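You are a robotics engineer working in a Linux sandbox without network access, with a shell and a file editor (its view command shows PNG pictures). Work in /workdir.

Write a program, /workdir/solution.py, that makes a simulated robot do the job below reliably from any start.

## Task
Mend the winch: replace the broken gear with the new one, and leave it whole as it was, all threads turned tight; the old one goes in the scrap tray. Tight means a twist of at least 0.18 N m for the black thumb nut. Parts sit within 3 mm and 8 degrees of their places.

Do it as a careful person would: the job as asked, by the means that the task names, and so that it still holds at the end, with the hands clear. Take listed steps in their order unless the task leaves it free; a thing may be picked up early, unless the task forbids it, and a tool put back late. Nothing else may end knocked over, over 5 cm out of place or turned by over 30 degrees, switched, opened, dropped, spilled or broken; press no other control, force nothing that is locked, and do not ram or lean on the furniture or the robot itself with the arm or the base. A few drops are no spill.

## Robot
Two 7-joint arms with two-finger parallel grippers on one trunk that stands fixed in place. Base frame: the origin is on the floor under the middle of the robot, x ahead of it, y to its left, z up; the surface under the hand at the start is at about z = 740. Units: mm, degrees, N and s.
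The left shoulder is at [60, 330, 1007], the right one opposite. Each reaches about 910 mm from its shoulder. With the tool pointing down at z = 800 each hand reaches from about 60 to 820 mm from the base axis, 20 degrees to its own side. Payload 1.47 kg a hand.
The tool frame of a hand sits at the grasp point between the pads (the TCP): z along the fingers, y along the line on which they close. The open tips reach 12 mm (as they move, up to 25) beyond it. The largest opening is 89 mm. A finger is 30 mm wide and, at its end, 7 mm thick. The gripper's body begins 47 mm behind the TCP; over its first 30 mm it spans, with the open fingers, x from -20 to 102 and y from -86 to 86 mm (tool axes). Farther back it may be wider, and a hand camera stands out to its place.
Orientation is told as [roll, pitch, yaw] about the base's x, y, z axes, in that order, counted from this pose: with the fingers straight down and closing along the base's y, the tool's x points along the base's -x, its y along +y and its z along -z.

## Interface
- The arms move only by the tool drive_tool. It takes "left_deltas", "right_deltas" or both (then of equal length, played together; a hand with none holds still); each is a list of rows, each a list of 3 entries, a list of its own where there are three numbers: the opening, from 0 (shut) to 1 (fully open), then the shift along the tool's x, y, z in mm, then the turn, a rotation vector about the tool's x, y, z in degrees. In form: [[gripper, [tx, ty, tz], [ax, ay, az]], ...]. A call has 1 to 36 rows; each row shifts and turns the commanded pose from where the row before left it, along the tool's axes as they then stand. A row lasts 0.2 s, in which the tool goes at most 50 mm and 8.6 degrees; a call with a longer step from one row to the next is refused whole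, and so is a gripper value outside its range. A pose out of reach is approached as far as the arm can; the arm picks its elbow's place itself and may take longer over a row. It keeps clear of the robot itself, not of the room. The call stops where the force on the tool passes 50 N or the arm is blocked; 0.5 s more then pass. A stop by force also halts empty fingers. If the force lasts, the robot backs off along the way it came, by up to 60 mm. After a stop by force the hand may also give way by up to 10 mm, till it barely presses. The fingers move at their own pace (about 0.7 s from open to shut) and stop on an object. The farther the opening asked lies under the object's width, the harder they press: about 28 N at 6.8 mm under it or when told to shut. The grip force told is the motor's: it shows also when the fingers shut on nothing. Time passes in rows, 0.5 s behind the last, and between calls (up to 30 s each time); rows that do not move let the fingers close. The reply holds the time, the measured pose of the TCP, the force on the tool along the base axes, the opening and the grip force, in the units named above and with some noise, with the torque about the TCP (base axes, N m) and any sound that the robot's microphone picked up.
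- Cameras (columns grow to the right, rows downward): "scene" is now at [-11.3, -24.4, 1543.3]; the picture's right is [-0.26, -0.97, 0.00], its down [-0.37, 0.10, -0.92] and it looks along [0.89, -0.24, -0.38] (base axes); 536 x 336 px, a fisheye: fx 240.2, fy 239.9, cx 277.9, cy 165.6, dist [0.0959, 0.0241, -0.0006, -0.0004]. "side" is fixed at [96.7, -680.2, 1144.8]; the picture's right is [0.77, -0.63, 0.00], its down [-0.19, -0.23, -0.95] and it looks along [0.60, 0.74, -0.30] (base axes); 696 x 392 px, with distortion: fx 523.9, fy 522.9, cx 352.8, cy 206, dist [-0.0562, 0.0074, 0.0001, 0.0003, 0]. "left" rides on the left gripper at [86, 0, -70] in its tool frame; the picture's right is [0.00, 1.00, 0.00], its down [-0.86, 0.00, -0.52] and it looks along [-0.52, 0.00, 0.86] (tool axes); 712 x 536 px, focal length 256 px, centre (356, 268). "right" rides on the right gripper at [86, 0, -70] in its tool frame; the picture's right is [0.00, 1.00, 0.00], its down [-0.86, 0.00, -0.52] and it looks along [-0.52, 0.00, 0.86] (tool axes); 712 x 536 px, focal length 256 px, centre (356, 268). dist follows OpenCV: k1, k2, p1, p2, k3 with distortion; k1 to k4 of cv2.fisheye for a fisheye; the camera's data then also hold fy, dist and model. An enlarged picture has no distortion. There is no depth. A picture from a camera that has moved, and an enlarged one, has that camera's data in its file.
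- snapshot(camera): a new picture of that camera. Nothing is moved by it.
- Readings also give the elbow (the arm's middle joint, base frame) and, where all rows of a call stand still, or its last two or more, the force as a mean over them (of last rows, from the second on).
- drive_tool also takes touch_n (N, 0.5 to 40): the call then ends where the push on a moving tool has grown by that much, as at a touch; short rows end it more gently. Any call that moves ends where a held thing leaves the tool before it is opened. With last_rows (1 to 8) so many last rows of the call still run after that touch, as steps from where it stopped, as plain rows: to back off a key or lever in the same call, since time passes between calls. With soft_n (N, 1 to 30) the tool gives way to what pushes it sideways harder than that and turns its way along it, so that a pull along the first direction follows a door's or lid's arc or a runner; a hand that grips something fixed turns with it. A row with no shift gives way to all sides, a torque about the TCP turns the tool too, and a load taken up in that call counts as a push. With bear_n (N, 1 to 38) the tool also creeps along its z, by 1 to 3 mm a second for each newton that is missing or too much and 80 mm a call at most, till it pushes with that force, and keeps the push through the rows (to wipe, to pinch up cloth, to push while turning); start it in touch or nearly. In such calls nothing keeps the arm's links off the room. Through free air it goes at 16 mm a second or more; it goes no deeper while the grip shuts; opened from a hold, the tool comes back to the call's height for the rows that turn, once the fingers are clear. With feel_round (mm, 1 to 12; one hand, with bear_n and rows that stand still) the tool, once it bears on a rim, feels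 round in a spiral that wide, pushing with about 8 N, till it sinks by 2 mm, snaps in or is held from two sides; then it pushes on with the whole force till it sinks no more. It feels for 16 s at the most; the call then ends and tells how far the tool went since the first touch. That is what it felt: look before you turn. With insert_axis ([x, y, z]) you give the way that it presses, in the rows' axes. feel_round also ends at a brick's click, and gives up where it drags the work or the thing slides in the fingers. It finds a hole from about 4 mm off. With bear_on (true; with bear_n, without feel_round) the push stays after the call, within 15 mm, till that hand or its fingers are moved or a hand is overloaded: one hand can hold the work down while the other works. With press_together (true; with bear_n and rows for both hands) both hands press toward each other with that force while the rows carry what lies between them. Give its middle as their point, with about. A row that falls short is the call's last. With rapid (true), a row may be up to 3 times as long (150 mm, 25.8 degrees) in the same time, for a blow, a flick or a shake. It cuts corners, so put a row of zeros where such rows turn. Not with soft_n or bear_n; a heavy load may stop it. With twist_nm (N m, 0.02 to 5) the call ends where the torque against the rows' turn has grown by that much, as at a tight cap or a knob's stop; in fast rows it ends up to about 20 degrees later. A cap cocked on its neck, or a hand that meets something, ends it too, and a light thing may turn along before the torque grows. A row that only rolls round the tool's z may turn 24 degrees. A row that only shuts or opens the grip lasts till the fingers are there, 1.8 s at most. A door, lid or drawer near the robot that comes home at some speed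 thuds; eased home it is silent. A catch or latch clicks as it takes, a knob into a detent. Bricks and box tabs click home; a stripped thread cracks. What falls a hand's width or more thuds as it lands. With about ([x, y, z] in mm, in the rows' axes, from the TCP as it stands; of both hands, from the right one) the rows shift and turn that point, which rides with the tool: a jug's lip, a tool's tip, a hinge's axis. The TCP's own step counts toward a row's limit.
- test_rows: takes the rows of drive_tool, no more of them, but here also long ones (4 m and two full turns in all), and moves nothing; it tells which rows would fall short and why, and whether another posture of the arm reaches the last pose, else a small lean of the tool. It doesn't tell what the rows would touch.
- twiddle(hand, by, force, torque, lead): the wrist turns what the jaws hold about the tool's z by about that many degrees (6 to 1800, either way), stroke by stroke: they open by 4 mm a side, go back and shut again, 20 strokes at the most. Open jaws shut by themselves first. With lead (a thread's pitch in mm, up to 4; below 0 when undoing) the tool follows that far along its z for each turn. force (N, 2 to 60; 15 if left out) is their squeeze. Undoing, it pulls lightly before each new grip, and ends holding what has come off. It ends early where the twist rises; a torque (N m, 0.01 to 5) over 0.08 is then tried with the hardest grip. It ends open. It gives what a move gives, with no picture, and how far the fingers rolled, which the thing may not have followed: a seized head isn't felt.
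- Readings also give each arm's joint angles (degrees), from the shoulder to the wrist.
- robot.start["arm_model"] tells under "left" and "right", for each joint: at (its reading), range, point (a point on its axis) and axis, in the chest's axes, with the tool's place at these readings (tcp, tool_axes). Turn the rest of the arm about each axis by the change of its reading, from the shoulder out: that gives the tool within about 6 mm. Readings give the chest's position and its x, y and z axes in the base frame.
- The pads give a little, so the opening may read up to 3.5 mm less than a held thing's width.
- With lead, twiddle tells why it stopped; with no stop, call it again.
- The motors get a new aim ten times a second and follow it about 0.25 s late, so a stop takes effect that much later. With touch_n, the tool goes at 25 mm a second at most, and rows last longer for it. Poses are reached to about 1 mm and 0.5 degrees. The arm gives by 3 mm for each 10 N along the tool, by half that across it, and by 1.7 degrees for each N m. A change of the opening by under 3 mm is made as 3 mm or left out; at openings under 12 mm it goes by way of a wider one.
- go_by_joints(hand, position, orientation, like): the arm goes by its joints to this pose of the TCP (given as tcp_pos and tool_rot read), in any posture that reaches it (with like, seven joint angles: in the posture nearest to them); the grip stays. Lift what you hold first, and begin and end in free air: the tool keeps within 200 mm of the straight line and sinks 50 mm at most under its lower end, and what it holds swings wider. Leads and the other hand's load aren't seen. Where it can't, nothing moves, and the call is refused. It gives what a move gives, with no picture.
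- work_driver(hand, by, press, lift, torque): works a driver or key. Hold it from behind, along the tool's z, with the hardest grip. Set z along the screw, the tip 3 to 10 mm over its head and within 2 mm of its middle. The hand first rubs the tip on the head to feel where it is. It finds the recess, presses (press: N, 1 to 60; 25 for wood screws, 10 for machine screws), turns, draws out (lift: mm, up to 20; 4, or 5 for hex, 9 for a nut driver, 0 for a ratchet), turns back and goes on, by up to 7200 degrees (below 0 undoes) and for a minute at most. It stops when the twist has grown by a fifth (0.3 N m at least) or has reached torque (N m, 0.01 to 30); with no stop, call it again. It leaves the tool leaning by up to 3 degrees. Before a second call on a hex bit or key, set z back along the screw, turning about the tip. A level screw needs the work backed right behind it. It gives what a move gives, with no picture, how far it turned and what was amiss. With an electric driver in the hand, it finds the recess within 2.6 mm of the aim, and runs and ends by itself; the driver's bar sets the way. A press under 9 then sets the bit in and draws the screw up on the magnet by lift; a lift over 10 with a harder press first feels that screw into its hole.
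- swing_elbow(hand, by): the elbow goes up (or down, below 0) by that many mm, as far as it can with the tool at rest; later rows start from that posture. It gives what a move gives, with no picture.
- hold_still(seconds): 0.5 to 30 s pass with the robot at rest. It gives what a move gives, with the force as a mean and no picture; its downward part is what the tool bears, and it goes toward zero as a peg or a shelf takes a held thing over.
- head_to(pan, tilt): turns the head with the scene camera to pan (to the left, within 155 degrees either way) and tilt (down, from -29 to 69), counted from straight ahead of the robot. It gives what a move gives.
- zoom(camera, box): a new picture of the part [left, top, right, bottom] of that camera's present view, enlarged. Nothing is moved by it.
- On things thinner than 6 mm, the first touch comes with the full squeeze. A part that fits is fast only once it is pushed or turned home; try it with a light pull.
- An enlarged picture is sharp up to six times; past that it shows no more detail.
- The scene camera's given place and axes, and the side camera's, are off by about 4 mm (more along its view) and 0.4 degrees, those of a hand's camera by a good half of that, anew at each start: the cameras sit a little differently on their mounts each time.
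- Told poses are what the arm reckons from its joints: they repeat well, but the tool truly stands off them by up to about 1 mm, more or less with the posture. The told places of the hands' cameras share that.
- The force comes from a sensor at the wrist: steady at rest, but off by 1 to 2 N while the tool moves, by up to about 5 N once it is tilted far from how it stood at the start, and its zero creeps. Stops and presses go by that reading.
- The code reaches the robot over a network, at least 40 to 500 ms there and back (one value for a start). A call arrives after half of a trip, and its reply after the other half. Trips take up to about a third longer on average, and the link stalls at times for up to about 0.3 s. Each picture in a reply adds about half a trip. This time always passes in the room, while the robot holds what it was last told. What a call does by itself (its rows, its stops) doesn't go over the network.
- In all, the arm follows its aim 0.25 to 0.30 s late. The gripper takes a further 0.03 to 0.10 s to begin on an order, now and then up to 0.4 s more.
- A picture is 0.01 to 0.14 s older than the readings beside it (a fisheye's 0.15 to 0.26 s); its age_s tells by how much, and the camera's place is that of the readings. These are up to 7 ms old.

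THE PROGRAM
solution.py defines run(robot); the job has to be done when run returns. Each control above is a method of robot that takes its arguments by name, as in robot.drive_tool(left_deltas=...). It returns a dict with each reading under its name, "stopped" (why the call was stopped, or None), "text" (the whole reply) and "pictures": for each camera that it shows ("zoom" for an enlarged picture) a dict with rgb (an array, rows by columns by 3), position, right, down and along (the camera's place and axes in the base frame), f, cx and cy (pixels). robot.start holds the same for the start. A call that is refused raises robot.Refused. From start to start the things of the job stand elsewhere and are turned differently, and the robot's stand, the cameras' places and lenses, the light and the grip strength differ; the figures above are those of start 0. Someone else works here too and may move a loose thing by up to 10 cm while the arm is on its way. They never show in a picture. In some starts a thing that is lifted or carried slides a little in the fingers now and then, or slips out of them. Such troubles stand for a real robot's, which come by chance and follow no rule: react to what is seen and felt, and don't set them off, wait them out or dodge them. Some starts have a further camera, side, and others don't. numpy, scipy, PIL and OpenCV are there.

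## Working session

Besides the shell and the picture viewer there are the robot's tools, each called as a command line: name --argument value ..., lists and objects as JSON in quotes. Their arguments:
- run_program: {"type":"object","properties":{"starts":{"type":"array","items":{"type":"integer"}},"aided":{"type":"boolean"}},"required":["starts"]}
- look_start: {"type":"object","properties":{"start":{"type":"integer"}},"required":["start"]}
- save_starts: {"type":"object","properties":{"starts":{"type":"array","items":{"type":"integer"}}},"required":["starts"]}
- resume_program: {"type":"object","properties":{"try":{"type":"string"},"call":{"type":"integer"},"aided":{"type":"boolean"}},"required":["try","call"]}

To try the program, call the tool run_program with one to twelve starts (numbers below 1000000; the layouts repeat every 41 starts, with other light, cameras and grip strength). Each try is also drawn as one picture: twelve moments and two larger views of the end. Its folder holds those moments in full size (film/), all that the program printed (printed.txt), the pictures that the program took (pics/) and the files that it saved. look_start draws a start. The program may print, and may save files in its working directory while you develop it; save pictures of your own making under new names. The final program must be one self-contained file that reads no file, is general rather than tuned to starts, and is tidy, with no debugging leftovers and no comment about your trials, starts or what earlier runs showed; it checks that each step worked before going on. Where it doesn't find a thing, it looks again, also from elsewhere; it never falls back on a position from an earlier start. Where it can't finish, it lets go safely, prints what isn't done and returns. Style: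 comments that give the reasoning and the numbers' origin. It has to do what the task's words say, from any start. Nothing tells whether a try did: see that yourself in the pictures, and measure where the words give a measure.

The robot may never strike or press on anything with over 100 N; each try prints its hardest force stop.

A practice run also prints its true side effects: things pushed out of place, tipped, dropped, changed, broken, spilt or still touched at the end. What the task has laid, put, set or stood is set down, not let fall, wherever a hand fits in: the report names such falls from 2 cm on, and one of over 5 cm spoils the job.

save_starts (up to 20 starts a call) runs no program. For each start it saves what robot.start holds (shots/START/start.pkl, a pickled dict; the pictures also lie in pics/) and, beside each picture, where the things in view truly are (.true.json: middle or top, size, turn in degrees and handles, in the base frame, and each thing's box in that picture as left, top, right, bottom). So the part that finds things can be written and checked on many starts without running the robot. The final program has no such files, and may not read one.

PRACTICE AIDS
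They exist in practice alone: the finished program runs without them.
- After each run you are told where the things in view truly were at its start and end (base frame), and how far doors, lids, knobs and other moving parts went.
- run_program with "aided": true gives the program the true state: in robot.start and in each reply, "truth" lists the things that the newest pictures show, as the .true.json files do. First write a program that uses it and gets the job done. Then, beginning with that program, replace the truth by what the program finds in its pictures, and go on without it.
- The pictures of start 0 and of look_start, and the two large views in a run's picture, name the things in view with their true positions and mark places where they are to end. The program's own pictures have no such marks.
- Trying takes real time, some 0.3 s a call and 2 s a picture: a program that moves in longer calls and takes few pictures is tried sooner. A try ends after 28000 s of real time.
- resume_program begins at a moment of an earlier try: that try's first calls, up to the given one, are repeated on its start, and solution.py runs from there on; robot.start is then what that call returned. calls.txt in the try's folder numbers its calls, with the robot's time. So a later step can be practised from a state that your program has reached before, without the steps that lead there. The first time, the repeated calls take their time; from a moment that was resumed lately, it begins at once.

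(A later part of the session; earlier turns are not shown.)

View /workdir/runs/013_start0/film.png

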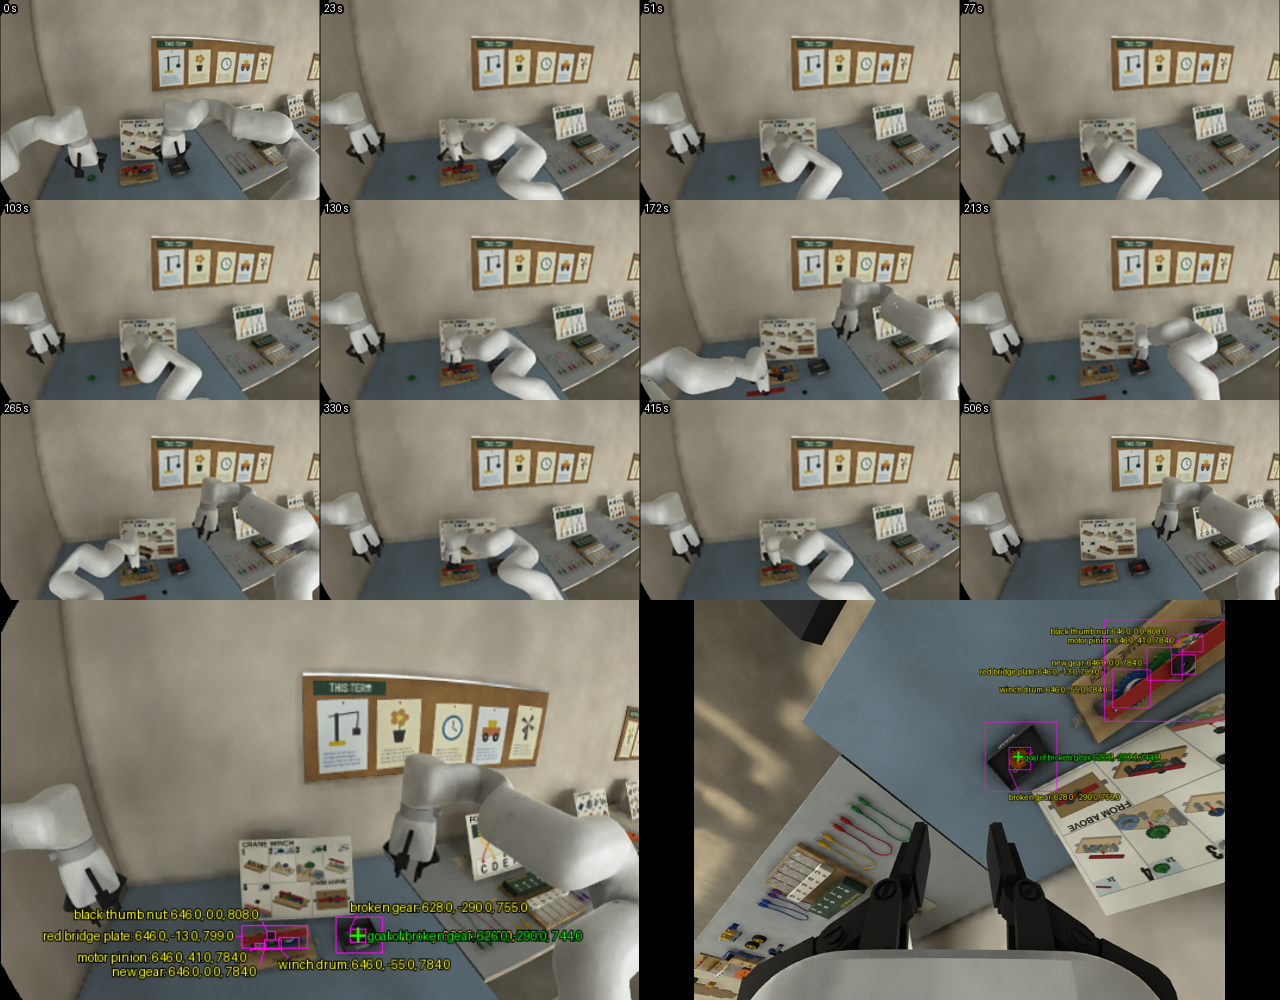

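```bash
cd /workdir; n=$(grep -n "> move thumb nut winch" runs/013_start0/log.txt | head -1 | cut -d: -f1); tail -n +$n runs/013_start0/log.txt | grep -v "snapshot\|zoom" | sed 's/ q7.*el \[[^]]*\]//' | cut -c1-250
```

```text
 301.2 > move thumb nut winch
 301.2 > plan ['left', 'right'] thumb nut winch
 301.2 < plan ['right', '[ 466.65 -147.78  767.56] yaw 157.7 tilt 180.0'] cpu 0.1
 301.2 > approach right thumb nut [ 466.65 -147.78  767.56] yaw 157.7 tilt 180.0
 303.0    #180 r drive 1  [479.1, -350.7, 1129.0] [0.0, 0.1, -42.8] F [0.0, 0.2, -0.3] Tz 0.0 w 38.1 
 303.0 > park left
 307.4    #181 l drive 19  [479.3, 350.4, 1129.4] [0.0, 0.0, 42.6] F [0.1, 0.2, 0.3] Tz 0.01 w 42.5 
 310.7    #182 r drive 13  [465.2, -147.7, 847.1] [0.0, 0.0, -22.6] F [-0.1, 0.0, -0.3] Tz 0.0 w 38.1 
 310.7   FIT see_again black thumb nut n 1 share 1.00 [ 466.54 -147.7   740.  ] yaw -13.4 tilt 0.0 moved [-0.11  0.08  0.    0.    0.   -1.08] TRUE [466.0, -148.0, 746.0] yaw 138.0 tilt 0 z [740.0, 753.0]
 312.4    #185 r drive 3  [466.3, -148.2, 792.5] [0.0, 0.0, -22.1] F [-0.2, 0.0, -0.3] Tz -0.01 w 38.1 
 314.8    #186 r drive 9 {'touch_n': 8.0} [466.1, -147.8, 767.7] [0.0, 0.0, -22.1] F [-0.5, 0.6, -0.9] Tz -0.01 w 38.1 
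 314.8   FIT see_again black thumb nut n 1 share 0.97 [ 466.3  -147.84  740.  ] yaw -13.4 tilt 0.0 moved [-0.25 -0.14  0.    0.    0.   -0.03] TRUE [466.0, -148.0, 746.0] yaw 138.0 tilt 0 z [740.0, 753.0]
 316.6    #189 r drive 3 {'touch_n': 8.0} [466.2, -147.7, 767.8] [0.0, 0.0, -22.1] F [-0.3, 0.6, -0.9] Tz 0.0 w 38.1 
 317.6    #190 r drive 1  [466.2, -147.7, 767.8] [0.0, 0.0, -22.1] F [-0.4, 0.5, -0.8] Tz 0.0 w 24.4 
 317.6 > put_on right
 317.6 > carry right winch
 320.9    #191 r drive 13 {'touch_n': 12} [466.1, -147.7, 809.7] [0.0, 0.0, -22.1] F [0.0, 0.2, -0.8] Tz -0.01 w 24.4 
 320.9 > park left
 324.9    #192 r drive 17  [645.1, -0.5, 853.1] [0.1, 0.1, -19.1] F [0.0, 0.6, -0.4] Tz 0.0 w 24.4 
 324.9 > line_up right winch
 324.9   FIT board share 0.77 [645.81   1.21 739.62] yaw -0.2 tilt 0.0
 324.9   FIT line_up black thumb nut n 1 share 0.97 [644.97  -0.28 825.27] yaw -10.2 tilt 0.0 moved [-0.02  0.11  0.3  -0.    0.   -0.  ] TRUE [645.0, -1.0, 832.0] yaw 140.0 tilt 1 z [825.0, 839.0]
 324.9 < line_up [645.81   1.21 808.12] yaw -10.2 tilt 0.0 cpu 0.0
 326.9    #195 r drive 4 {'touch_n': 4} [645.2, 1.1, 844.9] [0.0, 0.2, -19.1] F [-0.1, 0.0, -0.7] Tz 0.0 w 24.4 
 326.9 > line_up right winch
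 326.9   FIT board share 0.77 [646.05   1.41 739.89] yaw -0.2 tilt 0.0
 326.9   FIT line_up black thumb nut n 1 share 1.00 [645.36   1.49 818.01] yaw -10.2 tilt 0.6 moved [-0.04  0.06  0.01  0.    0.   -0.  ] TRUE [645.0, 1.0, 824.0] yaw 140.0 tilt 1 z [817.0, 831.0]
 326.9 < line_up [646.05   1.41 808.39] yaw -10.2 tilt 0.0 cpu 0.1
 328.8    #198 r drive 4 {'touch_n': 4} [646.2, 0.9, 840.8] [0.1, -0.4, -19.1] F [-0.2, 0.2, -0.5] Tz 0.0 w 24.4 
 328.8 > sink right [646.05   1.41 808.39] yaw -10.2 tilt 0.0
 328.8 > lower right [646.05   1.41 808.39] yaw -10.2 tilt 0.0
 330.2    #199 r drive 6 {'touch_n': 4} [645.5, 0.8, 835.6] [0.0, -0.2, -19.0] F [0.4, 0.5, -5.5] Tz 0.03 w 24.0 ['stopped in row 4 (right hand): TOUCH; the commanded pose now l']
 330.2 < lower -0.031463429937048204 cpu 0.0
 330.2 < sink True cpu 0.0
 330.2 > start_thread right
 331.5    #200 r drive 3  [645.9, 0.6, 839.1] [0.1, -0.2, -10.3] F [-0.2, 0.3, -0.5] Tz 0.0 w 24.0 
 332.5    #201 r drive 2  [646.0, 0.7, 837.9] [0.1, -0.1, -10.4] F [0.0, 0.3, -0.6] Tz 0.0 w 24.0 
 335.9    #202 r drive 13  [645.8, 0.9, 837.1] [-0.1, 0.1, 109.4] F [0.5, -0.3, -0.9] Tz -0.01 w 24.0 
 335.9 > comes_away right
 338.1    #203 r drive 8 {'touch_n': 3} [645.8, 1.1, 841.9] [-0.1, 0.1, 109.5] F [0.0, 0.2, -0.7] Tz -0.01 w 24.0 
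 338.1 < comes_away True cpu 0.0
 338.1 < start_thread False cpu 0.0
 338.1 > carry right winch
 339.8    #204 r drive 5 {'touch_n': 12} [645.9, 1.4, 852.2] [-0.1, 0.1, 109.5] F [0.1, 0.6, -0.6] Tz -0.01 w 24.0 
 339.8 > park left
 341.1    #205 r swing 0 {'by': 200} [646.0, 0.9, 851.9] [-0.1, 0.1, 109.5] F [0.4, 0.1, -0.9] Tz -0.01 w 24.0 
 347.7    #206 r drive 30  [646.6, 1.6, 852.0] [-0.2, 0.0, -19.3] F [-0.2, 0.3, -0.5] Tz -0.01 w 24.0 
 347.7 > line_up right winch
 347.7   FIT board share 0.76 [646.03   1.27 739.94] yaw -0.2 tilt 0.0
 347.7   FIT line_up black thumb nut n 1 share 0.96 [646.69   1.47 824.82] yaw -10.5 tilt 0.0 moved [-0.01  0.03  0.04  0.    0.    0.  ] TRUE [647.0, 1.0, 831.0] yaw 139.0 tilt 0 z [824.0, 837.0]
 347.7 < line_up [646.03   1.27 808.44] yaw -10.2 tilt 0.0 cpu 0.1
 349.6    #209 r drive 4 {'touch_n': 4} [645.1, 0.7, 844.8] [-0.2, 0.0, -18.9] F [0.3, 0.6, -1.0] Tz 0.0 w 24.0 
 349.6 > line_up right winch
 349.6   FIT board share 0.77 [645.98   1.25 739.86] yaw -0.2 tilt 0.0
 349.6   FIT line_up black thumb nut n 1 share 1.00 [645.31   0.89 817.67] yaw -10.0 tilt 0.0 moved [-0.02  0.02 -0.05 -0.    0.    0.  ] TRUE [645.0, 0.0, 824.0] yaw 140.0 tilt 0 z [817.0, 830.0]
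 349.6 < line_up [645.98   1.25 808.36] yaw -10.2 tilt 0.0 cpu 0.1
 351.6    #212 r drive 4 {'touch_n': 4} [646.4, 1.5, 840.7] [0.4, 0.0, -18.9] F [-0.3, 0.5, -1.1] Tz 0.0 w 24.0 
 351.6 > sink right [645.98   1.25 808.36] yaw -10.2 tilt 0.0
 351.6 > lower right [645.98   1.25 808.36] yaw -10.2 tilt 0.0
 353.0    #213 r drive 6 {'touch_n': 4} [646.1, 0.9, 838.3] [0.3, 0.0, -18.9] F [-0.5, 0.1, -1.0] Tz 0.0 w 24.0 ['stopped in row 4 (right hand): TOUCH; the commanded pose now l']
 353.0 < lower 2.688777973662127 cpu 0.0
 370.5    #214 r drive 1 {'bear_n': 6, 'feel_round': 4, 'insert_axis': [0.0, 0.0, 1.0]} [645.8, 0.6, 835.1] [-0.2, -0.3, -18.1] F [-6.1, -3.0, 9.1] Tz 0.0 w 24.0 ['the right tool went since the first touch: [-0.1, 0.2, -0.7]']
 370.5 > lower right [645.98   1.25 808.36] yaw -10.2 tilt 0.0
 371.8    #215 r drive 4 {'touch_n': 4} [645.8, 0.6, 835.2] [-0.2, -0.2, -18.1] F [-0.1, 0.5, -0.7] Tz -0.02 w 24.0 ['stopped in row 3 (right hand): TOUCH; the commanded pose now l']
 371.8 < lower -0.41122202633778215 cpu 0.0
 371.8 < sink True cpu 0.0
 371.8 > start_thread right
 373.1    #216 r drive 3  [645.4, 0.7, 835.0] [-0.2, -0.2, -11.0] F [-0.9, 0.0, 0.0] Tz -0.55 w 24.4 
 374.1    #217 r drive 2  [645.4, 0.7, 835.0] [-0.3, -0.2, -10.8] F [-3.2, -1.1, 1.8] Tz -0.33 w 24.4 
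 377.4    #218 r drive 13  [646.1, 0.1, 833.8] [0.2, 0.0, 109.9] F [-1.0, -1.3, 2.4] Tz -0.03 w 24.4 
 377.4 > comes_away right
 379.2    #219 r drive 8 {'touch_n': 3} [646.1, 0.0, 833.8] [0.0, 0.1, 110.4] F [-0.4, -1.0, -1.3] Tz 0.0 w 24.4 ['stopped in row 6 (right hand): TOUCH; the commanded pose now l']
 380.2    #220 r drive 2  [646.1, 0.0, 833.8] [0.1, 0.0, 109.9] F [-1.1, -1.9, -1.4] Tz -0.02 w 24.4 
 380.2 < comes_away False cpu 0.0
 380.2 < start_thread True cpu 0.0
 380.2 > release right [645.98   1.25 808.36] yaw -10.2 tilt 0.0
 381.3    #221 r drive 1  [646.2, 0.9, 833.4] [0.1, 0.1, 109.4] F [0.0, 0.1, -0.6] Tz 0.0 w 38.1 
 383.8    #222 r drive 9 {'touch_n': 20} [646.0, 1.0, 859.1] [0.1, 0.1, 109.4] F [0.1, -0.1, -0.8] Tz -0.01 w 38.1 
 385.0    #223 r drive 3  [646.1, 1.1, 914.1] [0.0, 0.1, 109.4] F [0.0, 0.5, -0.3] Tz 0.01 w 38.1 
 385.0   FIT board share 0.94 [645.91   0.88 739.91] yaw -0.2 tilt 0.0
 385.0   FIT see_again black thumb nut n 1 share 0.98 [645.91   0.88 806.76] yaw -10.2 tilt 0.0 moved [ 0.   0.  -1.6  0.   0.   0. ] TRUE [646.0, 0.0, 814.0] yaw -95.0 tilt 0 z [807.0, 820.0]
 385.0 > screw_tight
 385.0 > plan ['left', 'right'] thumb nut winch
 385.0 < plan ['right', '[645.91   0.88 834.32] yaw 169.8 tilt 180.0'] cpu 0.1
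 385.0 > approach right thumb nut [645.91   0.88 834.32] yaw 169.8 tilt 180.0
 386.5    #226 r drive 1  [646.2, 1.2, 913.7] [0.1, 0.1, 109.4] F [-0.1, 0.6, -0.9] Tz 0.0 w 38.1 
 386.5 > park left
 393.7    #227 r drive 32  [645.8, 1.1, 913.5] [0.0, -0.1, -10.3] F [0.0, 0.3, -0.5] Tz 0.0 w 38.1 
 393.7   FIT board share 0.85 [646.11   1.43 740.01] yaw -0.1 tilt 0.0
 393.7   FIT see_again black thumb nut n 1 share 0.98 [646.11   1.43 807.75] yaw -10.2 tilt 0.0 moved [0.   0.   0.99 0.   0.   0.  ] TRUE [646.0, 0.0, 814.0] yaw -95.0 tilt 0 z [807.0, 820.0]
 395.4    #230 r drive 3  [646.2, 0.7, 860.6] [0.0, -0.1, -10.4] F [0.2, 0.1, -0.9] Tz 0.0 w 38.1 
 397.9    #231 r drive 9 {'touch_n': 8.0} [646.6, 1.4, 835.8] [0.0, -0.1, -10.3] F [0.0, 0.3, -0.4] Tz 0.0 w 38.1 
 397.9   FIT board share 0.72 [645.87   1.44 739.63] yaw -0.2 tilt 0.0
 397.9   FIT see_again black thumb nut n 1 share 0.77 [645.87   1.44 807.55] yaw -10.2 tilt 0.0 moved [ 0.   0.  -0.2  0.   0.   0. ] TRUE [646.0, 0.0, 814.0] yaw -95.0 tilt 0 z [807.0, 820.0]
 399.6    #234 r drive 3 {'touch_n': 8.0} [645.7, 1.1, 834.7] [-0.5, -0.1, -9.9] F [-0.1, 0.6, -0.8] Tz 0.0 w 38.1 
 401.0    #235 r drive 3  [645.6, 1.3, 834.8] [-0.5, -0.1, -10.3] F [0.1, 0.4, -0.5] Tz 0.0 w 38.1 
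 402.2    #236 r drive 1  [645.6, 1.0, 834.9] [-0.5, -0.1, -10.3] F [-0.3, -0.4, -0.6] Tz 0.01 w 25.5 
 405.9    #237 r drive 13 {'twist_nm': 0.12} [646.1, 0.4, 834.3] [0.0, 0.1, 109.5] F [1.9, -1.7, -0.6] Tz 0.01 w 25.5 
 406.9    #238 r drive 1  [645.2, 1.4, 834.2] [0.2, 0.1, 109.5] F [0.4, 0.3, -0.5] Tz 0.0 w 37.6 
 410.2    #239 r drive 13  [645.5, 1.5, 834.7] [-0.4, 0.1, -10.2] F [0.0, 0.8, -0.3] Tz 0.01 w 37.6 
 411.4    #240 r drive 1  [645.0, 0.7, 834.2] [-0.3, 0.1, -10.2] F [-2.1, -1.1, 0.0] Tz 0.02 w 25.5 
 415.1    #241 r drive 13 {'twist_nm': 0.12} [646.3, -0.2, 833.3] [0.2, 0.2, 109.6] F [1.9, -1.2, -0.7] Tz 0.03 w 25.5 
 416.2    #242 r drive 1  [645.6, 1.1, 833.6] [0.1, 0.2, 109.5] F [0.0, 0.2, -0.7] Tz 0.0 w 37.6 
 419.4    #243 r drive 13  [645.5, 0.7, 833.9] [-0.3, 0.3, -10.0] F [0.1, 0.6, -0.6] Tz -0.01 w 37.6 
 420.5    #244 r drive 1  [645.4, 0.9, 833.8] [-0.3, 0.3, -10.2] F [0.4, 0.4, -0.5] Tz -0.01 w 24.4 
 423.7    #245 r drive 13 {'twist_nm': 0.12} [646.2, 0.0, 833.0] [0.1, 0.1, 109.5] F [2.3, -1.7, -0.4] Tz 0.02 w 24.4 
 424.8    #246 r drive 1  [645.4, 1.4, 832.7] [0.1, 0.1, 109.5] F [0.4, 0.5, -0.5] Tz 0.0 w 38.5 
 428.1    #247 r drive 13  [645.6, 1.8, 832.8] [-0.3, 0.0, -9.8] F [-0.3, 0.9, -0.7] Tz -0.01 w 38.5 
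 429.3    #248 r drive 1  [645.4, 1.0, 832.9] [-0.3, 0.0, -10.5] F [-0.1, 0.9, -0.4] Tz 0.01 w 25.5 
 433.0    #249 r drive 13 {'twist_nm': 0.12} [646.3, 0.2, 832.1] [0.0, 0.1, 109.5] F [1.4, -2.4, -0.1] Tz 0.03 w 25.5 
 434.0    #250 r drive 1  [645.3, 1.6, 832.0] [-0.1, 0.1, 109.5] F [0.3, 0.2, -0.5] Tz -0.01 w 37.6 
 437.4    #251 r drive 13  [645.2, 1.3, 832.4] [-0.2, 0.1, -10.1] F [0.1, 0.7, -0.3] Tz 0.0 w 37.6 
 438.6    #252 r drive 1  [644.8, 0.9, 832.7] [-0.3, 0.1, -10.2] F [-0.5, -0.4, -0.6] Tz 0.01 w 25.5 
 442.7    #253 r drive 13 {'twist_nm': 0.12} [646.3, -0.3, 831.8] [0.2, 0.2, 109.6] F [2.4, -1.0, -0.5] Tz -0.03 w 25.5 
 443.7    #254 r drive 1  [645.5, 0.9, 831.6] [0.2, 0.2, 109.6] F [0.2, 0.4, -0.7] Tz 0.0 w 37.6 
 447.0    #255 r drive 13  [645.1, 1.6, 831.2] [-0.3, 0.0, -10.2] F [0.1, 0.5, -0.8] Tz 0.0 w 37.6 
 448.2    #256 r drive 1  [645.4, 0.9, 831.6] [-0.4, 0.0, -10.4] F [0.0, -0.8, -0.9] Tz -0.03 w 24.0 
 452.7    #257 r drive 13 {'twist_nm': 0.12} [646.2, 0.0, 830.6] [-0.3, 0.2, 109.3] F [1.0, -2.4, 0.2] Tz 0.01 w 24.0 
 453.7    #258 r drive 1  [645.4, 1.0, 830.6] [0.1, 0.2, 109.6] F [0.0, 0.3, -0.5] Tz 0.0 w 38.5 
 457.0    #259 r drive 13  [645.5, 1.0, 831.2] [-0.2, 0.0, -10.1] F [0.2, 0.4, -0.2] Tz 0.0 w 38.5 
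 458.2    #260 r drive 1  [645.3, 0.8, 830.8] [-0.4, 0.1, -10.2] F [0.4, 0.2, -0.3] Tz 0.0 w 25.5 
 462.0    #261 r drive 13 {'twist_nm': 0.12} [646.1, -0.1, 830.1] [0.0, 0.1, 109.4] F [3.3, -1.6, -0.5] Tz 0.02 w 25.5 
 463.1    #262 r drive 1  [645.3, 1.2, 830.1] [0.0, 0.2, 109.7] F [-0.2, 0.2, -0.7] Tz -0.01 w 37.6 
 466.5    #263 r drive 13  [645.1, 1.0, 830.2] [-0.3, 0.1, -10.2] F [0.2, 0.1, -0.8] Tz 0.01 w 37.6 
 467.5    #264 r drive 1  [645.1, 0.7, 830.1] [-0.3, 0.1, -10.3] F [-0.1, -0.5, -0.3] Tz 0.01 w 25.5 
 470.8    #265 r drive 13 {'twist_nm': 0.12} [646.1, -0.1, 829.3] [0.1, 0.2, 109.4] F [1.9, -1.4, -0.7] Tz 0.04 w 25.5 
 471.9    #266 r drive 1  [645.1, 1.7, 829.1] [0.1, 0.1, 109.8] F [0.2, 0.2, -0.6] Tz -0.01 w 37.6 
 475.1    #267 r drive 13  [644.9, 1.4, 829.5] [-0.4, 0.1, -10.1] F [-0.1, 0.4, -0.4] Tz 0.0 w 37.6 
 476.2    #268 r drive 1  [645.2, 1.0, 830.0] [-0.5, 0.1, -10.2] F [-1.2, -2.2, 0.9] Tz -0.03 w 24.0 
 477.2    #269 r drive 13 {'twist_nm': 0.12} [645.2, 1.1, 830.0] [-0.4, 0.1, -25.5] F [-1.1, -0.3, 0.6] Tz -0.09 w 24.0 ['stopped in row 3 (right hand): the torque grew by the amount asked; the commanded pose is now the measured one']
 478.3    #270 r drive 1  [645.2, 1.1, 830.0] [-0.3, 0.1, -25.5] F [0.4, 1.0, -0.7] Tz -0.01 w 38.5 
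 480.4    #271 r drive 7  [645.6, 1.3, 830.1] [0.1, -0.2, -130.6] F [0.7, 0.2, -0.9] Tz -0.01 w 38.5 
 495.5    #272 r twidd 0 {'by': 200, 'lead': 1.0, 'torque': 0.3} [645.9, 0.9, 829.7] [0.3, -0.3, 173.6] F [0.3, 0.1, -0.4] Tz -0.01 w 38.5 ['fingers rolled: 43.0', 'strokes: 2', 'stopped: the twist at the wrist rose to the torque asked for']
 496.4    #273 r drive 1  [645.9, 0.9, 829.7] [0.3, -0.3, 173.6] F [0.2, 0.3, -0.5] Tz -0.01 w 38.5 
 498.8    #274 r drive 9 {'touch_n': 20} [645.7, 1.0, 855.1] [0.3, -0.3, 173.6] F [0.1, 0.4, -1.0] Tz -0.01 w 38.5 
 500.1    #275 r drive 3  [646.2, 1.0, 910.5] [0.2, -0.3, 173.6] F [0.2, 0.5, -0.2] Tz -0.01 w 38.5 
 500.1   FIT board share 0.79 [645.87   0.74 739.71] yaw -0.2 tilt 0.0
 500.1   FIT see_again black thumb nut n 1 share 0.97 [645.87   0.74 800.93] yaw -0.2 tilt 0.0 moved [ 0.   0.  -0.7  0.   0.   0. ] TRUE [646.0, 0.0, 808.0] yaw 106.0 tilt 0 z [802.0, 815.0]
 500.1   FIT see_again red bridge plate n 1 share 0.93 [646.52   0.52 795.56] yaw -0.3 tilt 0.4 moved [ 0.65 -0.22 -0.66 -0.12 -0.13  0.19] TRUE [646.0, -13.0, 799.0] yaw -90.0 tilt 0 z [796.0, 802.0]
 500.1 < screw_tight True cpu 0.5
 500.1 > park right
 506.2    #278 r drive 25  [478.9, -351.0, 1130.1] [0.1, -0.1, -42.7] F [0.0, 0.5, -0.8] Tz -0.01 w 38.5 
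 506.2 END
```

```bash
cd /workdir && for s in 0 1 5; do echo == $s; grep -A3 "> lower" runs/013_start$s/log.txt | grep -v "^--\|> lower\|< sink\|> release\|> start" | sed 's/ q7.*el \[[^]]*\]//' | cut -c1-170; done; for s in 1 5; do echo == $s; grep -A9 "> start_thread" runs/013_start$s/log.txt | sed 's/ q7.*el \[[^]]*\]//' | cut -c1-200; done
```

```text
== 0
 144.2    #76 r drive 8 {'touch_n': 4} [467.0, -148.3, 768.1] [-0.2, -0.2, -20.4] F [0.1, -0.1, 0.1] Tz 0.0 w 24.0 ['stopped in row 7 (right hand): TOUCH; the commanded p
 144.2 < lower -0.9255803552805446 cpu 0.0
 180.2    #99 l drive 8 {'touch_n': 4} [465.8, 65.7, 768.8] [0.0, 0.8, 89.8] F [-0.3, 0.4, 0.9] Tz -0.04 w 27.9 ['stopped in row 5 (left hand): TOUCH; the commanded pose 
 180.2 < lower 2.8560351827015893 cpu 0.0
 219.1    #122 r drive 8 {'touch_n': 4} [626.7, -291.3, 779.3] [0.0, 0.1, -38.6] F [0.2, 0.2, 0.0] Tz -0.01 w 20.0 ['stopped in row 7 (right hand): TOUCH; the commanded p
 219.1 < lower 0.6982172939510747 cpu 0.0
 257.8    #148 l drive 20 {'touch_n': 4} [645.6, 1.3, 833.6] [0.3, -0.4, 92.7] F [-0.3, -1.4, 1.1] Tz 0.01 w 20.0 ['stopped in row 8 (left hand): TOUCH; the commanded pos
 257.8 < lower 25.823398326309075 cpu 0.0
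 263.9    #149 l drive 1 {'bear_n': 6, 'feel_round': 4, 'insert_axis': [0.0, -0.0, 1.0]} [645.4, 0.4, 807.8] [-0.3, -0.5, 92.7] F [-0.1, 0.2, 1.0] Tz 0.0 w 20.0 ['the lef
 265.2    #150 l drive 4 {'touch_n': 4} [645.5, 0.3, 807.8] [-0.3, -0.5, 92.7] F [-0.1, 0.0, 0.7] Tz 0.0 w 20.0 ['stopped in row 3 (left hand): TOUCH; the commanded pose 
 265.2 < lower 0.023398326309006734 cpu 0.0
 296.4    #174 l drive 11 {'touch_n': 4} [645.7, -13.6, 821.9] [0.0, 0.0, 89.6] F [-0.3, 0.3, 0.5] Tz 0.0 w 27.9 ['stopped in row 10 (left hand): TOUCH; the commanded pos
 296.4 < lower -0.5163890454413149 cpu 0.0
 330.2    #199 r drive 6 {'touch_n': 4} [645.5, 0.8, 835.6] [0.0, -0.2, -19.0] F [0.4, 0.5, -5.5] Tz 0.03 w 24.0 ['stopped in row 4 (right hand): TOUCH; the commanded pos
 330.2 < lower -0.031463429937048204 cpu 0.0
 353.0    #213 r drive 6 {'touch_n': 4} [646.1, 0.9, 838.3] [0.3, 0.0, -18.9] F [-0.5, 0.1, -1.0] Tz 0.0 w 24.0 ['stopped in row 4 (right hand): TOUCH; the commanded pose
 353.0 < lower 2.688777973662127 cpu 0.0
 370.5    #214 r drive 1 {'bear_n': 6, 'feel_round': 4, 'insert_axis': [0.0, 0.0, 1.0]} [645.8, 0.6, 835.1] [-0.2, -0.3, -18.1] F [-6.1, -3.0, 9.1] Tz 0.0 w 24.0 ['the ri
 371.8    #215 r drive 4 {'touch_n': 4} [645.8, 0.6, 835.2] [-0.2, -0.2, -18.1] F [-0.1, 0.5, -0.7] Tz -0.02 w 24.0 ['stopped in row 3 (right hand): TOUCH; the commanded 
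 371.8 < lower -0.41122202633778215 cpu 0.0
== 1
 147.3    #78 r drive 8 {'touch_n': 4} [416.8, -150.0, 767.7] [0.2, 0.1, -20.0] F [-0.1, 0.2, 0.0] Tz -0.01 w 24.1 ['stopped in row 6 (right hand): TOUCH; the commanded p
 147.3 < lower -0.09975228710470674 cpu 0.0
 183.4    #101 l drive 8 {'touch_n': 4} [417.0, 66.9, 765.8] [0.0, 0.0, 89.9] F [-0.3, 0.3, 0.3] Tz 0.01 w 28.1 ['stopped in row 6 (left hand): TOUCH; the commanded pose 
 183.4 < lower 0.2504169317192009 cpu 0.0
 317.4    #185 r drive 8 {'touch_n': 4} [578.1, -291.6, 779.8] [-0.2, 0.3, -36.9] F [0.4, -0.2, 0.2] Tz 0.0 w 20.0 ['stopped in row 6 (right hand): TOUCH; the commanded p
 317.4 < lower 0.833031935425538 cpu 0.0
 356.1    #212 l drive 20 {'touch_n': 4} [597.2, -0.8, 845.3] [0.2, -0.1, 92.7] F [-0.6, 0.1, 0.2] Tz 0.02 w 19.7 ['stopped in row 3 (left hand): TOUCH; the commanded pos
 356.1 < lower 37.64566964167477 cpu 0.0
 362.3    #213 l drive 1 {'bear_n': 6, 'feel_round': 4, 'insert_axis': [-0.0, -0.0, 1.0]} [596.8, 0.1, 807.7] [0.1, 0.6, 92.7] F [-0.5, 0.0, 0.6] Tz 0.02 w 19.7 ['the lef
 363.5    #214 l drive 4 {'touch_n': 4} [596.9, -0.0, 807.7] [0.1, 0.6, 92.7] F [-0.6, 0.1, 0.6] Tz 0.02 w 19.7 ['stopped in row 3 (left hand): TOUCH; the commanded pose 
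 363.5 < lower 0.04566964167486276 cpu 0.0
 395.1    #238 l drive 11 {'touch_n': 4} [596.6, -13.4, 821.8] [0.1, 0.2, 90.1] F [-0.7, -0.1, 0.5] Tz 0.0 w 28.1 ['stopped in row 11 (left hand): TOUCH; the commanded po
 395.1 < lower -0.5440936592443677 cpu 0.0
 448.9    #278 r drive 6 {'touch_n': 4} [595.6, 0.1, 834.5] [0.0, -0.3, -12.1] F [0.9, 0.1, -0.2] Tz 0.03 w 24.9 ['stopped in row 4 (right hand): TOUCH; the commanded pos
 448.9 < lower 0.314654168293373 cpu 0.0
== 5
 155.4    #82 l drive 8 {'touch_n': 4} [516.0, -99.7, 768.5] [0.0, -0.1, -0.3] F [-0.5, 0.0, 0.7] Tz 0.0 w 24.0 ['stopped in row 7 (left hand): TOUCH; the commanded pose 
 155.4 < lower 0.3994581934617827 cpu 0.0
 187.4    #104 l drive 8 {'touch_n': 4} [516.9, 116.5, 766.3] [-0.1, 0.6, 89.9] F [-1.1, -0.1, 0.5] Tz 0.02 w 28.0 ['stopped in row 7 (left hand): TOUCH; the commanded po
 187.4 < lower -0.3486450116499782 cpu 0.0
 226.8    #128 r drive 8 {'touch_n': 4} [673.0, -237.9, 781.6] [0.2, -12.1, -26.8] F [0.3, -0.4, 0.4] Tz 0.01 w 20.0 ['stopped in row 6 (right hand): TOUCH; the commanded
 226.8 < lower 0.38864212481973937 cpu 0.0
 263.8    #153 l drive 20 {'touch_n': 4} [696.3, 50.9, 807.6] [0.3, -0.2, 84.3] F [-0.6, 0.1, 1.0] Tz 0.01 w 20.0 ['stopped in row 19 (left hand): TOUCH; the commanded po
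 263.8 < lower -0.08221489630466294 cpu 0.0
 294.6    #177 l drive 11 {'touch_n': 4} [696.6, 36.7, 822.1] [0.6, -0.1, 90.1] F [-1.6, 0.6, 0.6] Tz -0.03 w 28.0 ['stopped in row 10 (left hand): TOUCH; the commanded p
 294.6 < lower -0.49613875518969053 cpu 0.0
 324.0    #201 l drive 6 {'touch_n': 4} [696.9, 50.5, 835.1] [0.0, -0.1, 16.2] F [-0.5, -0.1, 0.7] Tz 0.02 w 24.0 ['stopped in row 4 (left hand): TOUCH; the commanded pos
 324.0 < lower -0.849221152680343 cpu 0.0
== 1
 448.9 > start_thread right
 450.1    #279 r drive 3  [595.7, 0.2, 834.5] [0.0, -0.1, -8.6] F [-2.8, -0.5, 0.8] Tz -0.01 w 24.9 
 451.2    #280 r drive 2  [595.8, 0.2, 834.6] [-0.1, 0.0, -8.5] F [-3.0, -0.6, 2.2] Tz 0.02 w 24.4 
 454.4    #281 r drive 13  [596.0, -0.3, 833.6] [-0.2, 0.2, 111.2] F [-1.4, -1.6, 2.9] Tz 0.02 w 24.4 
 454.4 > comes_away right
 456.0    #282 r drive 8 {'touch_n': 3} [596.0, -0.3, 833.6] [-0.1, 0.1, 111.5] F [1.0, -0.9, -0.8] Tz 0.0 w 24.4 ['stopped in row 5 (right hand): TOUCH; the commanded pose now l']
 457.1    #283 r drive 2  [596.0, -0.3, 833.6] [-0.1, 0.2, 111.5] F [-1.1, -2.4, 1.6] Tz 0.01 w 24.4 
 457.1 < comes_away False cpu 0.0
 457.1 < start_thread True cpu 0.0
 457.1 > release right [595.46   0.08 808.24] yaw -59.9 tilt 0.0
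== 5
 324.0 > start_thread left
 327.3    #202 l drive 13  [696.3, 51.4, 835.3] [0.0, -0.1, -103.9] F [-2.2, 1.2, 0.2] Tz -0.2 w 25.6 
 328.3    #203 l drive 2  [696.3, 51.4, 835.3] [0.0, -0.1, -103.9] F [-1.6, 0.8, 1.8] Tz -0.14 w 25.6 
 331.5    #204 l drive 13  [695.1, 50.1, 834.6] [0.1, 0.0, 16.1] F [-3.2, 0.3, 3.8] Tz 0.02 w 25.6 
 331.5 > comes_away left
 333.2    #205 l drive 8 {'touch_n': 3} [695.1, 50.1, 834.6] [0.0, 0.1, 16.2] F [-0.7, -0.9, 0.0] Tz -0.01 w 25.6 ['stopped in row 6 (left hand): TOUCH; the commanded pose now li']
 334.3    #206 l drive 2  [695.2, 50.1, 834.6] [0.1, 0.2, 16.2] F [-3.7, -0.6, 1.9] Tz -0.02 w 25.6 
 334.3 < comes_away False cpu 0.0
 334.3 < start_thread True cpu 0.0
 334.3 > release left [695.97  50.47 808.5 ] yaw -80.1 tilt 0.0
```

```bash
cd /workdir && for s in 0 1 5; do echo == $s; sed -n '/> unscrew/,/> set_down/p' runs/013_start$s/log.txt | tail -16 | sed 's/ q7.*el \[[^]]*\]//' | cut -c1-150; done; grep -n "FIT\|!!!" runs/013_start1/log.txt | grep -v "FIT board" | grep -B2 -A1 '!!!' | cut -c1-260
```

```text
== 0
 110.6    #59 r drive 1  [645.7, 0.7, 835.4] [0.0, -0.1, -10.4] F [0.1, 0.0, -0.6] Tz -0.01 w 37.6 
 114.1    #60 r drive 13  [646.1, 1.1, 834.5] [-0.1, -0.2, 109.3] F [-0.5, 0.0, -0.8] Tz -0.01 w 37.6 
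 115.3    #61 r drive 1  [645.9, 0.9, 835.4] [-0.1, -0.2, 109.4] F [-0.5, -0.6, -0.4] Tz -0.02 w 25.5 
 118.6    #62 r drive 13  [646.2, 0.7, 835.7] [-0.1, -0.2, -10.5] F [1.5, -2.8, -0.8] Tz 0.01 w 25.5 
 118.6 > comes_away right
 119.8    #63 r drive 8 {'touch_n': 3} [646.1, 0.8, 835.7] [-0.2, -0.4, -10.5] F [0.5, -1.5, -0.6] Tz 0.02 w 25.5 ['stopped in row 3 (right hand): TOU
 120.8    #64 r drive 2  [646.1, 0.7, 835.7] [-0.1, -0.3, -10.5] F [0.4, -0.9, -0.6] Tz 0.03 w 25.5 
 120.8 < comes_away False cpu 0.0
 121.9    #65 r drive 1  [645.8, 1.1, 835.8] [-0.1, 0.2, -10.5] F [0.0, 0.0, -0.5] Tz -0.01 w 37.6 
 125.2    #66 r drive 13  [646.3, 1.1, 836.2] [-0.2, 0.0, 109.3] F [-0.4, -0.5, -0.5] Tz 0.0 w 37.6 
 126.4    #67 r drive 1  [645.6, 1.3, 836.1] [-0.1, 0.0, 109.6] F [-2.0, -0.3, -0.1] Tz 0.01 w 24.0 
 129.8    #68 r drive 13  [646.3, 0.8, 837.0] [0.0, -0.2, -10.5] F [2.2, -1.2, -0.2] Tz 0.0 w 24.0 
 129.8 > comes_away right
 132.1    #69 r drive 8 {'touch_n': 3} [645.6, 1.3, 841.3] [0.0, -0.2, -10.6] F [-0.4, -0.7, -0.7] Tz -0.02 w 24.0 
 132.1 < comes_away True cpu 0.0
 132.1 > set_down right table
== 1
 114.2    #61 r drive 1  [595.9, 0.1, 834.7] [0.4, 0.3, -8.0] F [-0.2, 0.0, 0.2] Tz 0.0 w 37.7 
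 117.6    #62 r drive 13  [595.9, 0.3, 835.0] [0.1, -0.3, 112.0] F [-0.1, 0.3, 0.2] Tz 0.01 w 37.7 
 118.7    #63 r drive 1  [596.0, 0.3, 834.8] [0.1, -0.3, 112.1] F [-0.4, -0.6, -0.2] Tz 0.0 w 25.5 
 122.0    #64 r drive 13  [596.4, 0.2, 835.3] [0.0, 0.1, -7.8] F [0.2, -2.9, 0.4] Tz -0.01 w 25.5 
 122.0 > comes_away right
 123.5    #65 r drive 8 {'touch_n': 3} [596.4, 0.1, 835.3] [0.0, 0.1, -8.0] F [0.1, -0.7, 0.2] Tz -0.03 w 25.5 ['stopped in row 4 (right hand): TOUCH;
 124.5    #66 r drive 2  [596.4, 0.1, 835.3] [0.0, 0.1, -8.0] F [0.3, -0.3, -0.1] Tz -0.03 w 25.5 
 124.5 < comes_away False cpu 0.0
 125.6    #67 r drive 1  [596.2, 0.4, 835.3] [0.0, 0.1, -8.0] F [-0.2, -0.1, 0.0] Tz -0.01 w 37.7 
 128.8    #68 r drive 13  [596.2, 0.4, 835.9] [-0.1, 0.0, 111.8] F [-0.5, 0.1, -0.1] Tz 0.0 w 37.7 
 129.9    #69 r drive 1  [595.9, 0.6, 835.6] [-0.1, 0.0, 111.9] F [-0.1, -0.1, 0.1] Tz 0.0 w 24.1 
 133.2    #70 r drive 13  [596.5, 0.3, 836.1] [0.0, 0.0, -8.0] F [0.6, -0.8, -0.2] Tz -0.01 w 24.1 
 133.2 > comes_away right
 135.4    #71 r drive 8 {'touch_n': 3} [595.9, 0.6, 840.7] [0.0, 0.0, -8.2] F [0.0, 0.0, 0.0] Tz 0.0 w 24.1 
 135.4 < comes_away True cpu 0.0
 135.4 > set_down right table
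== 5
 114.4    #62 l drive 1  [696.0, 51.0, 835.0] [0.0, -0.1, -103.6] F [-0.4, -0.1, 0.0] Tz 0.01 w 37.6 
 117.6    #63 l drive 13  [696.4, 50.1, 835.8] [0.0, -0.2, 16.2] F [-0.4, 0.0, -0.1] Tz 0.01 w 37.6 
 118.8    #64 l drive 1  [696.0, 50.5, 835.1] [0.0, -0.1, 16.3] F [-0.1, -0.2, 0.3] Tz 0.01 w 25.6 
 122.1    #65 l drive 13  [695.9, 50.2, 835.8] [0.0, -0.2, -103.7] F [0.1, -2.0, -0.1] Tz 0.01 w 25.6 
 122.1 > comes_away left
 123.2    #66 l drive 8 {'touch_n': 3} [696.0, 50.2, 835.8] [-0.2, -0.2, -103.7] F [-0.2, -1.3, 0.4] Tz 0.02 w 25.6 ['stopped in row 3 (left hand): TO
 124.2    #67 l drive 2  [696.0, 50.3, 835.8] [-0.2, -0.3, -103.8] F [1.1, -2.6, -0.1] Tz 0.02 w 25.6 
 124.2 < comes_away False cpu 0.0
 125.3    #68 l drive 1  [696.0, 51.3, 835.7] [0.2, 0.3, -103.3] F [-0.6, -0.2, 0.0] Tz 0.01 w 37.6 
 128.5    #69 l drive 13  [696.0, 49.7, 836.4] [-0.3, -0.2, 16.2] F [-0.3, -0.1, 0.3] Tz 0.0 w 37.6 
 129.8    #70 l drive 1  [696.1, 50.5, 836.2] [-0.2, -0.2, 16.4] F [-0.5, 0.4, 0.0] Tz -0.01 w 24.0 
 133.1    #71 l drive 13  [695.8, 50.5, 836.6] [0.1, 0.0, -103.6] F [-0.3, -0.5, 0.2] Tz 0.01 w 24.0 
 133.1 > comes_away left
 135.3    #72 l drive 8 {'touch_n': 3} [696.1, 50.3, 840.9] [0.1, 0.0, -103.6] F [-0.4, -0.2, -0.4] Tz 0.0 w 24.0 
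 135.3 < comes_away True cpu 0.0
 135.3 > set_down left table
193: 198.6   FIT see_again broken gear n 1 share 0.59 [595.34  -0.04 774.02] yaw 0.1 tilt 0.0 moved [ 0.06 -0.15  1.02  0.    0.01 -0.02] TRUE [598.0, 0.0, 784.0] yaw -90.0 tilt 0 z [773.0, 795.0]
199: 202.7   FIT see_again broken gear n 1 share 0.49 [595.54  -0.01 773.36] yaw 18.1 tilt 0.0 moved [-0.04 -0.13 -0.66 -0.02  0.03 18.01] TRUE [598.0, 0.0, 784.0] yaw -90.0 tilt 0 z [773.0, 795.0]
200: 202.7 !!! approach Mishap("the broken gear isn't where it was")
215: 213.7   FIT see_anywhere broken gear n 1 share 0.11 [603.55  -3.18 740.  ] yaw -82.3 tilt 0.0 moved [-6.45 -1.55  0.    0.    0.    6.76] TRUE [598.0, 0.0, 784.0] yaw -90.0 tilt 0 z [773.0, 795.0]
--
261: 228.5   FIT see_again broken gear n 1 share 0.58 [595.39  -0.14 773.67] yaw 0.1 tilt 0.0 moved [ 0.02  0.02 -0.44 -0.03 -0.    0.2 ] TRUE [598.0, 0.0, 784.0] yaw -90.0 tilt 0 z [773.0, 795.0]
267: 232.7   FIT see_again broken gear n 1 share 0.51 [595.51  -0.1  773.4 ] yaw 0.2 tilt 0.1 moved [-0.   -0.22 -0.27 -0.01 -0.06  0.07] TRUE [598.0, 0.0, 784.0] yaw -90.0 tilt 0 z [773.0, 795.0]
268: 232.7 !!! approach Mishap("the broken gear isn't where it was")
283: 243.5   FIT see_anywhere broken gear n 1 share 0.09 [604.99  -4.   740.  ] yaw -76.0 tilt 0.0 moved [-5.31 -2.42  0.    0.    0.   13.65] TRUE [598.0, 0.0, 784.0] yaw -90.0 tilt 0 z [773.0, 795.0]
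--
356: 265.0   FIT see_again broken gear n 1 share 0.56 [595.14  -0.17 773.72] yaw 36.1 tilt 0.0 moved [ 0.05 -0.16 -0.58  0.02  0.04 18.05] TRUE [598.0, 0.0, 784.0] yaw -90.0 tilt 0 z [773.0, 795.0]
362: 269.1   FIT see_again broken gear n 1 share 0.50 [595.23  -0.08 773.46] yaw 36.2 tilt 0.1 moved [ 0.02 -0.13 -0.25 -0.02  0.02  0.04] TRUE [598.0, 0.0, 784.0] yaw -90.0 tilt 0 z [773.0, 795.0]
363: 269.1 !!! approach Mishap("the broken gear isn't where it was")
378: 280.0   FIT see_anywhere broken gear n 1 share 0.10 [604.53  -2.53 740.  ] yaw 96.1 tilt 0.0 moved [-5.24 -0.55  0.    0.    0.    8.11] TRUE [598.0, 0.0, 784.0] yaw -90.0 tilt 0 z [773.0, 795.0]
--
590: 409.3   FIT see_again black thumb nut n 1 share 1.00 [ 415.29 -149.21  740.  ] yaw -10.9 tilt 0.0 moved [-0.13  0.45  0.    0.    0.    1.38] TRUE [416.0, -149.0, 746.0] yaw 137.0 tilt 0 z [740.0, 753.0]
595: 413.4   FIT see_again black thumb nut n 1 share 0.00 [ 415.29 -149.21  740.  ] yaw -10.9 tilt 0.0 moved [0. 0. 0. 0. 0. 0.] TRUE [445.0, -59.0, 746.0] yaw 158.0 tilt 0 z [740.0, 753.0]
596: 413.4 !!! approach Mishap("the thumb nut isn't where it was")
609: 422.5   FIT see_anywhere black thumb nut n 1 share 0.44 [ 559.34 -360.63  740.  ] yaw 83.7 tilt 0.0 moved [-0.44 -5.26  0.    0.    0.   -0.46] TRUE [445.0, -59.0, 746.0] yaw 158.0 tilt 0 z [740.0, 753.0]
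```

```bash
cd /workdir && cat dev/helpers.py; ls runs/013_start1/pics | head -50 | tr '\n' ' '; sed -n 186,200p runs/013_start1/log.txt | cut -c1-200; grep mount runs/013_start1/log.txt
```

```text
import json, glob, pickle, os, cv2, numpy as np
from vis import *
np.set_printoptions(precision=1, suppress=True, linewidth=200)
def load(path):
    p = json.load(open(path[:-4]+'.json')); p['rgb'] = cv2.imread(path)[..., ::-1].copy(); return p
def draw(view, items, scale=1):
    im = cv2.resize(np.clip(view.rgb*1.3, 0, 255).astype(np.uint8)[..., ::-1], None, fx=scale, fy=scale, interpolation=cv2.INTER_CUBIC)
    h=cv2.resize(view.hidden,None,fx=scale,fy=scale,interpolation=cv2.INTER_NEAREST)>0; im[h]=im[h]*.75+[40,0,0]
    for shape, T in items:
        if T is None: continue
        P, p, n = view.outline(shape, inv(view.camera)@T)
        for a in p: cv2.circle(im, tuple(np.int32(np.round((a+.5)*scale-.5))), 1 if scale>1 else 0, (0, 255, 255), -1)
    return im
def sheet(ims,cols,out='/workdir/dev/m.png',scale=1):
    ims=list(ims)
    while len(ims)%cols: ims.append(np.zeros_like(ims[0]))
    im=np.vstack([np.hstack(ims[i:i+cols]) for i in range(0,len(ims),cols)]); cv2.imwrite(out,cv2.resize(im,None,fx=scale,fy=scale,interpolation=cv2.INTER_AREA))
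def start(s):
    st = pickle.load(open('/workdir/shots/%s/start.pkl' % s, 'rb'))
    th={t['name']:t for n in('left','right','scene') for t in json.load(open(f'/workdir/shots/{s}/pics/000_{n}.true.json'))['things']}
    return st,th
000_left.json 000_left.png 000_right.json 000_right.png 000_scene.json 000_scene.png 000_side.json 000_side.png 004_left.json 004_left.png 006_left.json 006_left.png 008_left.json 008_left.png 014_right.json 014_right.png 016_right.json 016_right.png 018_right.json 018_right.png 022_right.json 022_right.png 023_zoom.json 023_zoom.png 027_right.json 027_right.png 028_zoom.json 028_zoom.png 094_right.json 094_right.png 095_zoom.json 095_zoom.png 103_right.json 103_right.png 104_zoom.json 104_zoom.png 109_left.json 109_left.png 110_zoom.json 110_zoom.png 114_left.json 114_left.png 115_zoom.json 115_zoom.png 121_left.json 121_left.png 122_zoom.json 122_zoom.png 130_left.json 130_left.png  190.5    #107 r drive 1  [480.3, -348.1, 1130.6] [-0.2, -0.3, -42.6] F [-0.1, 0.2, -0.3] Tz -0.02 w 32.5 q7 -135.0 el [61, -357, 1303] 
 190.5 > park left
 194.1    #108 l drive 15  [479.0, 350.5, 1130.5] [0.2, 0.0, 42.8] F [-0.2, 0.0, 0.0] Tz 0.01 w 42.3 q7 -126.8 el [66, 406, 1295] 
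 198.6    #109 r drive 19  [595.3, 0.9, 885.9] [0.1, -0.4, -90.0] F [-0.2, -0.3, -0.4] Tz 0.0 w 32.5 q7 -60.7 el [234, -206, 1215] 
 198.6    #110 snapshot right
 198.6    #111 zoom right
 198.6   FIT board share 0.69 [595.28   0.11 740.45] yaw 0.1 tilt 0.0
 198.6   FIT see_again broken gear n 1 share 0.59 [595.34  -0.04 774.02] yaw 0.1 tilt 0.0 moved [ 0.06 -0.15  1.02  0.    0.01 -0.02] TRUE [598.0, 0.0, 784.0] yaw -90.0 tilt 0 z [773.0, 795.0]
 200.3    #112 r drive 3  [596.0, -0.5, 834.3] [-0.1, 0.2, -90.0] F [0.0, 0.0, -0.2] Tz 0.01 w 32.5 q7 -61.5 el [244, -202, 1203] 
 202.7    #113 r drive 9 {'touch_n': 8.0} [596.2, -0.3, 808.9] [-0.1, 0.2, -90.0] F [-0.1, -0.2, -0.3] Tz 0.0 w 32.5 q7 -61.5 el [250, -198, 1194] 
 202.7    #114 snapshot right
 202.7    #115 zoom right
 202.7   FIT board share 0.60 [595.57   0.12 739.99] yaw 0.1 tilt 0.0
 202.7   FIT see_again broken gear n 1 share 0.49 [595.54  -0.01 773.36] yaw 18.1 tilt 0.0 moved [-0.04 -0.13 -0.66 -0.02  0.03 18.01] TRUE [598.0, 0.0, 784.0] yaw -90.0 tilt 0 z [773.0, 795.0]
 202.7 !!! approach Mishap("the broken gear isn't where it was")
  10.4    mount [-2.14  1.2   1.87 -0.1   0.09 -0.01] winch [596.95  -0.39 740.  ] yaw 0.2 tilt 0.0
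  25.4    mount [ 0.79  0.21  0.38 -0.02  0.04 -0.02] winch [595.43   0.11 740.  ] yaw 0.1 tilt 0.0
 556.8    #333 l drive 13 {'twist_nm': 0.12} [596.5, -0.2, 829.4] [0.2, 0.3, -123.7] F [-2.3, 0.5, 0.9] Tz -0.02 w 24.1 q7 60.6 el [185, 92, 1136] ['stopped in row 3 (left hand): the torque grew by the amount asked; the commanded pose is now the measured one']
```

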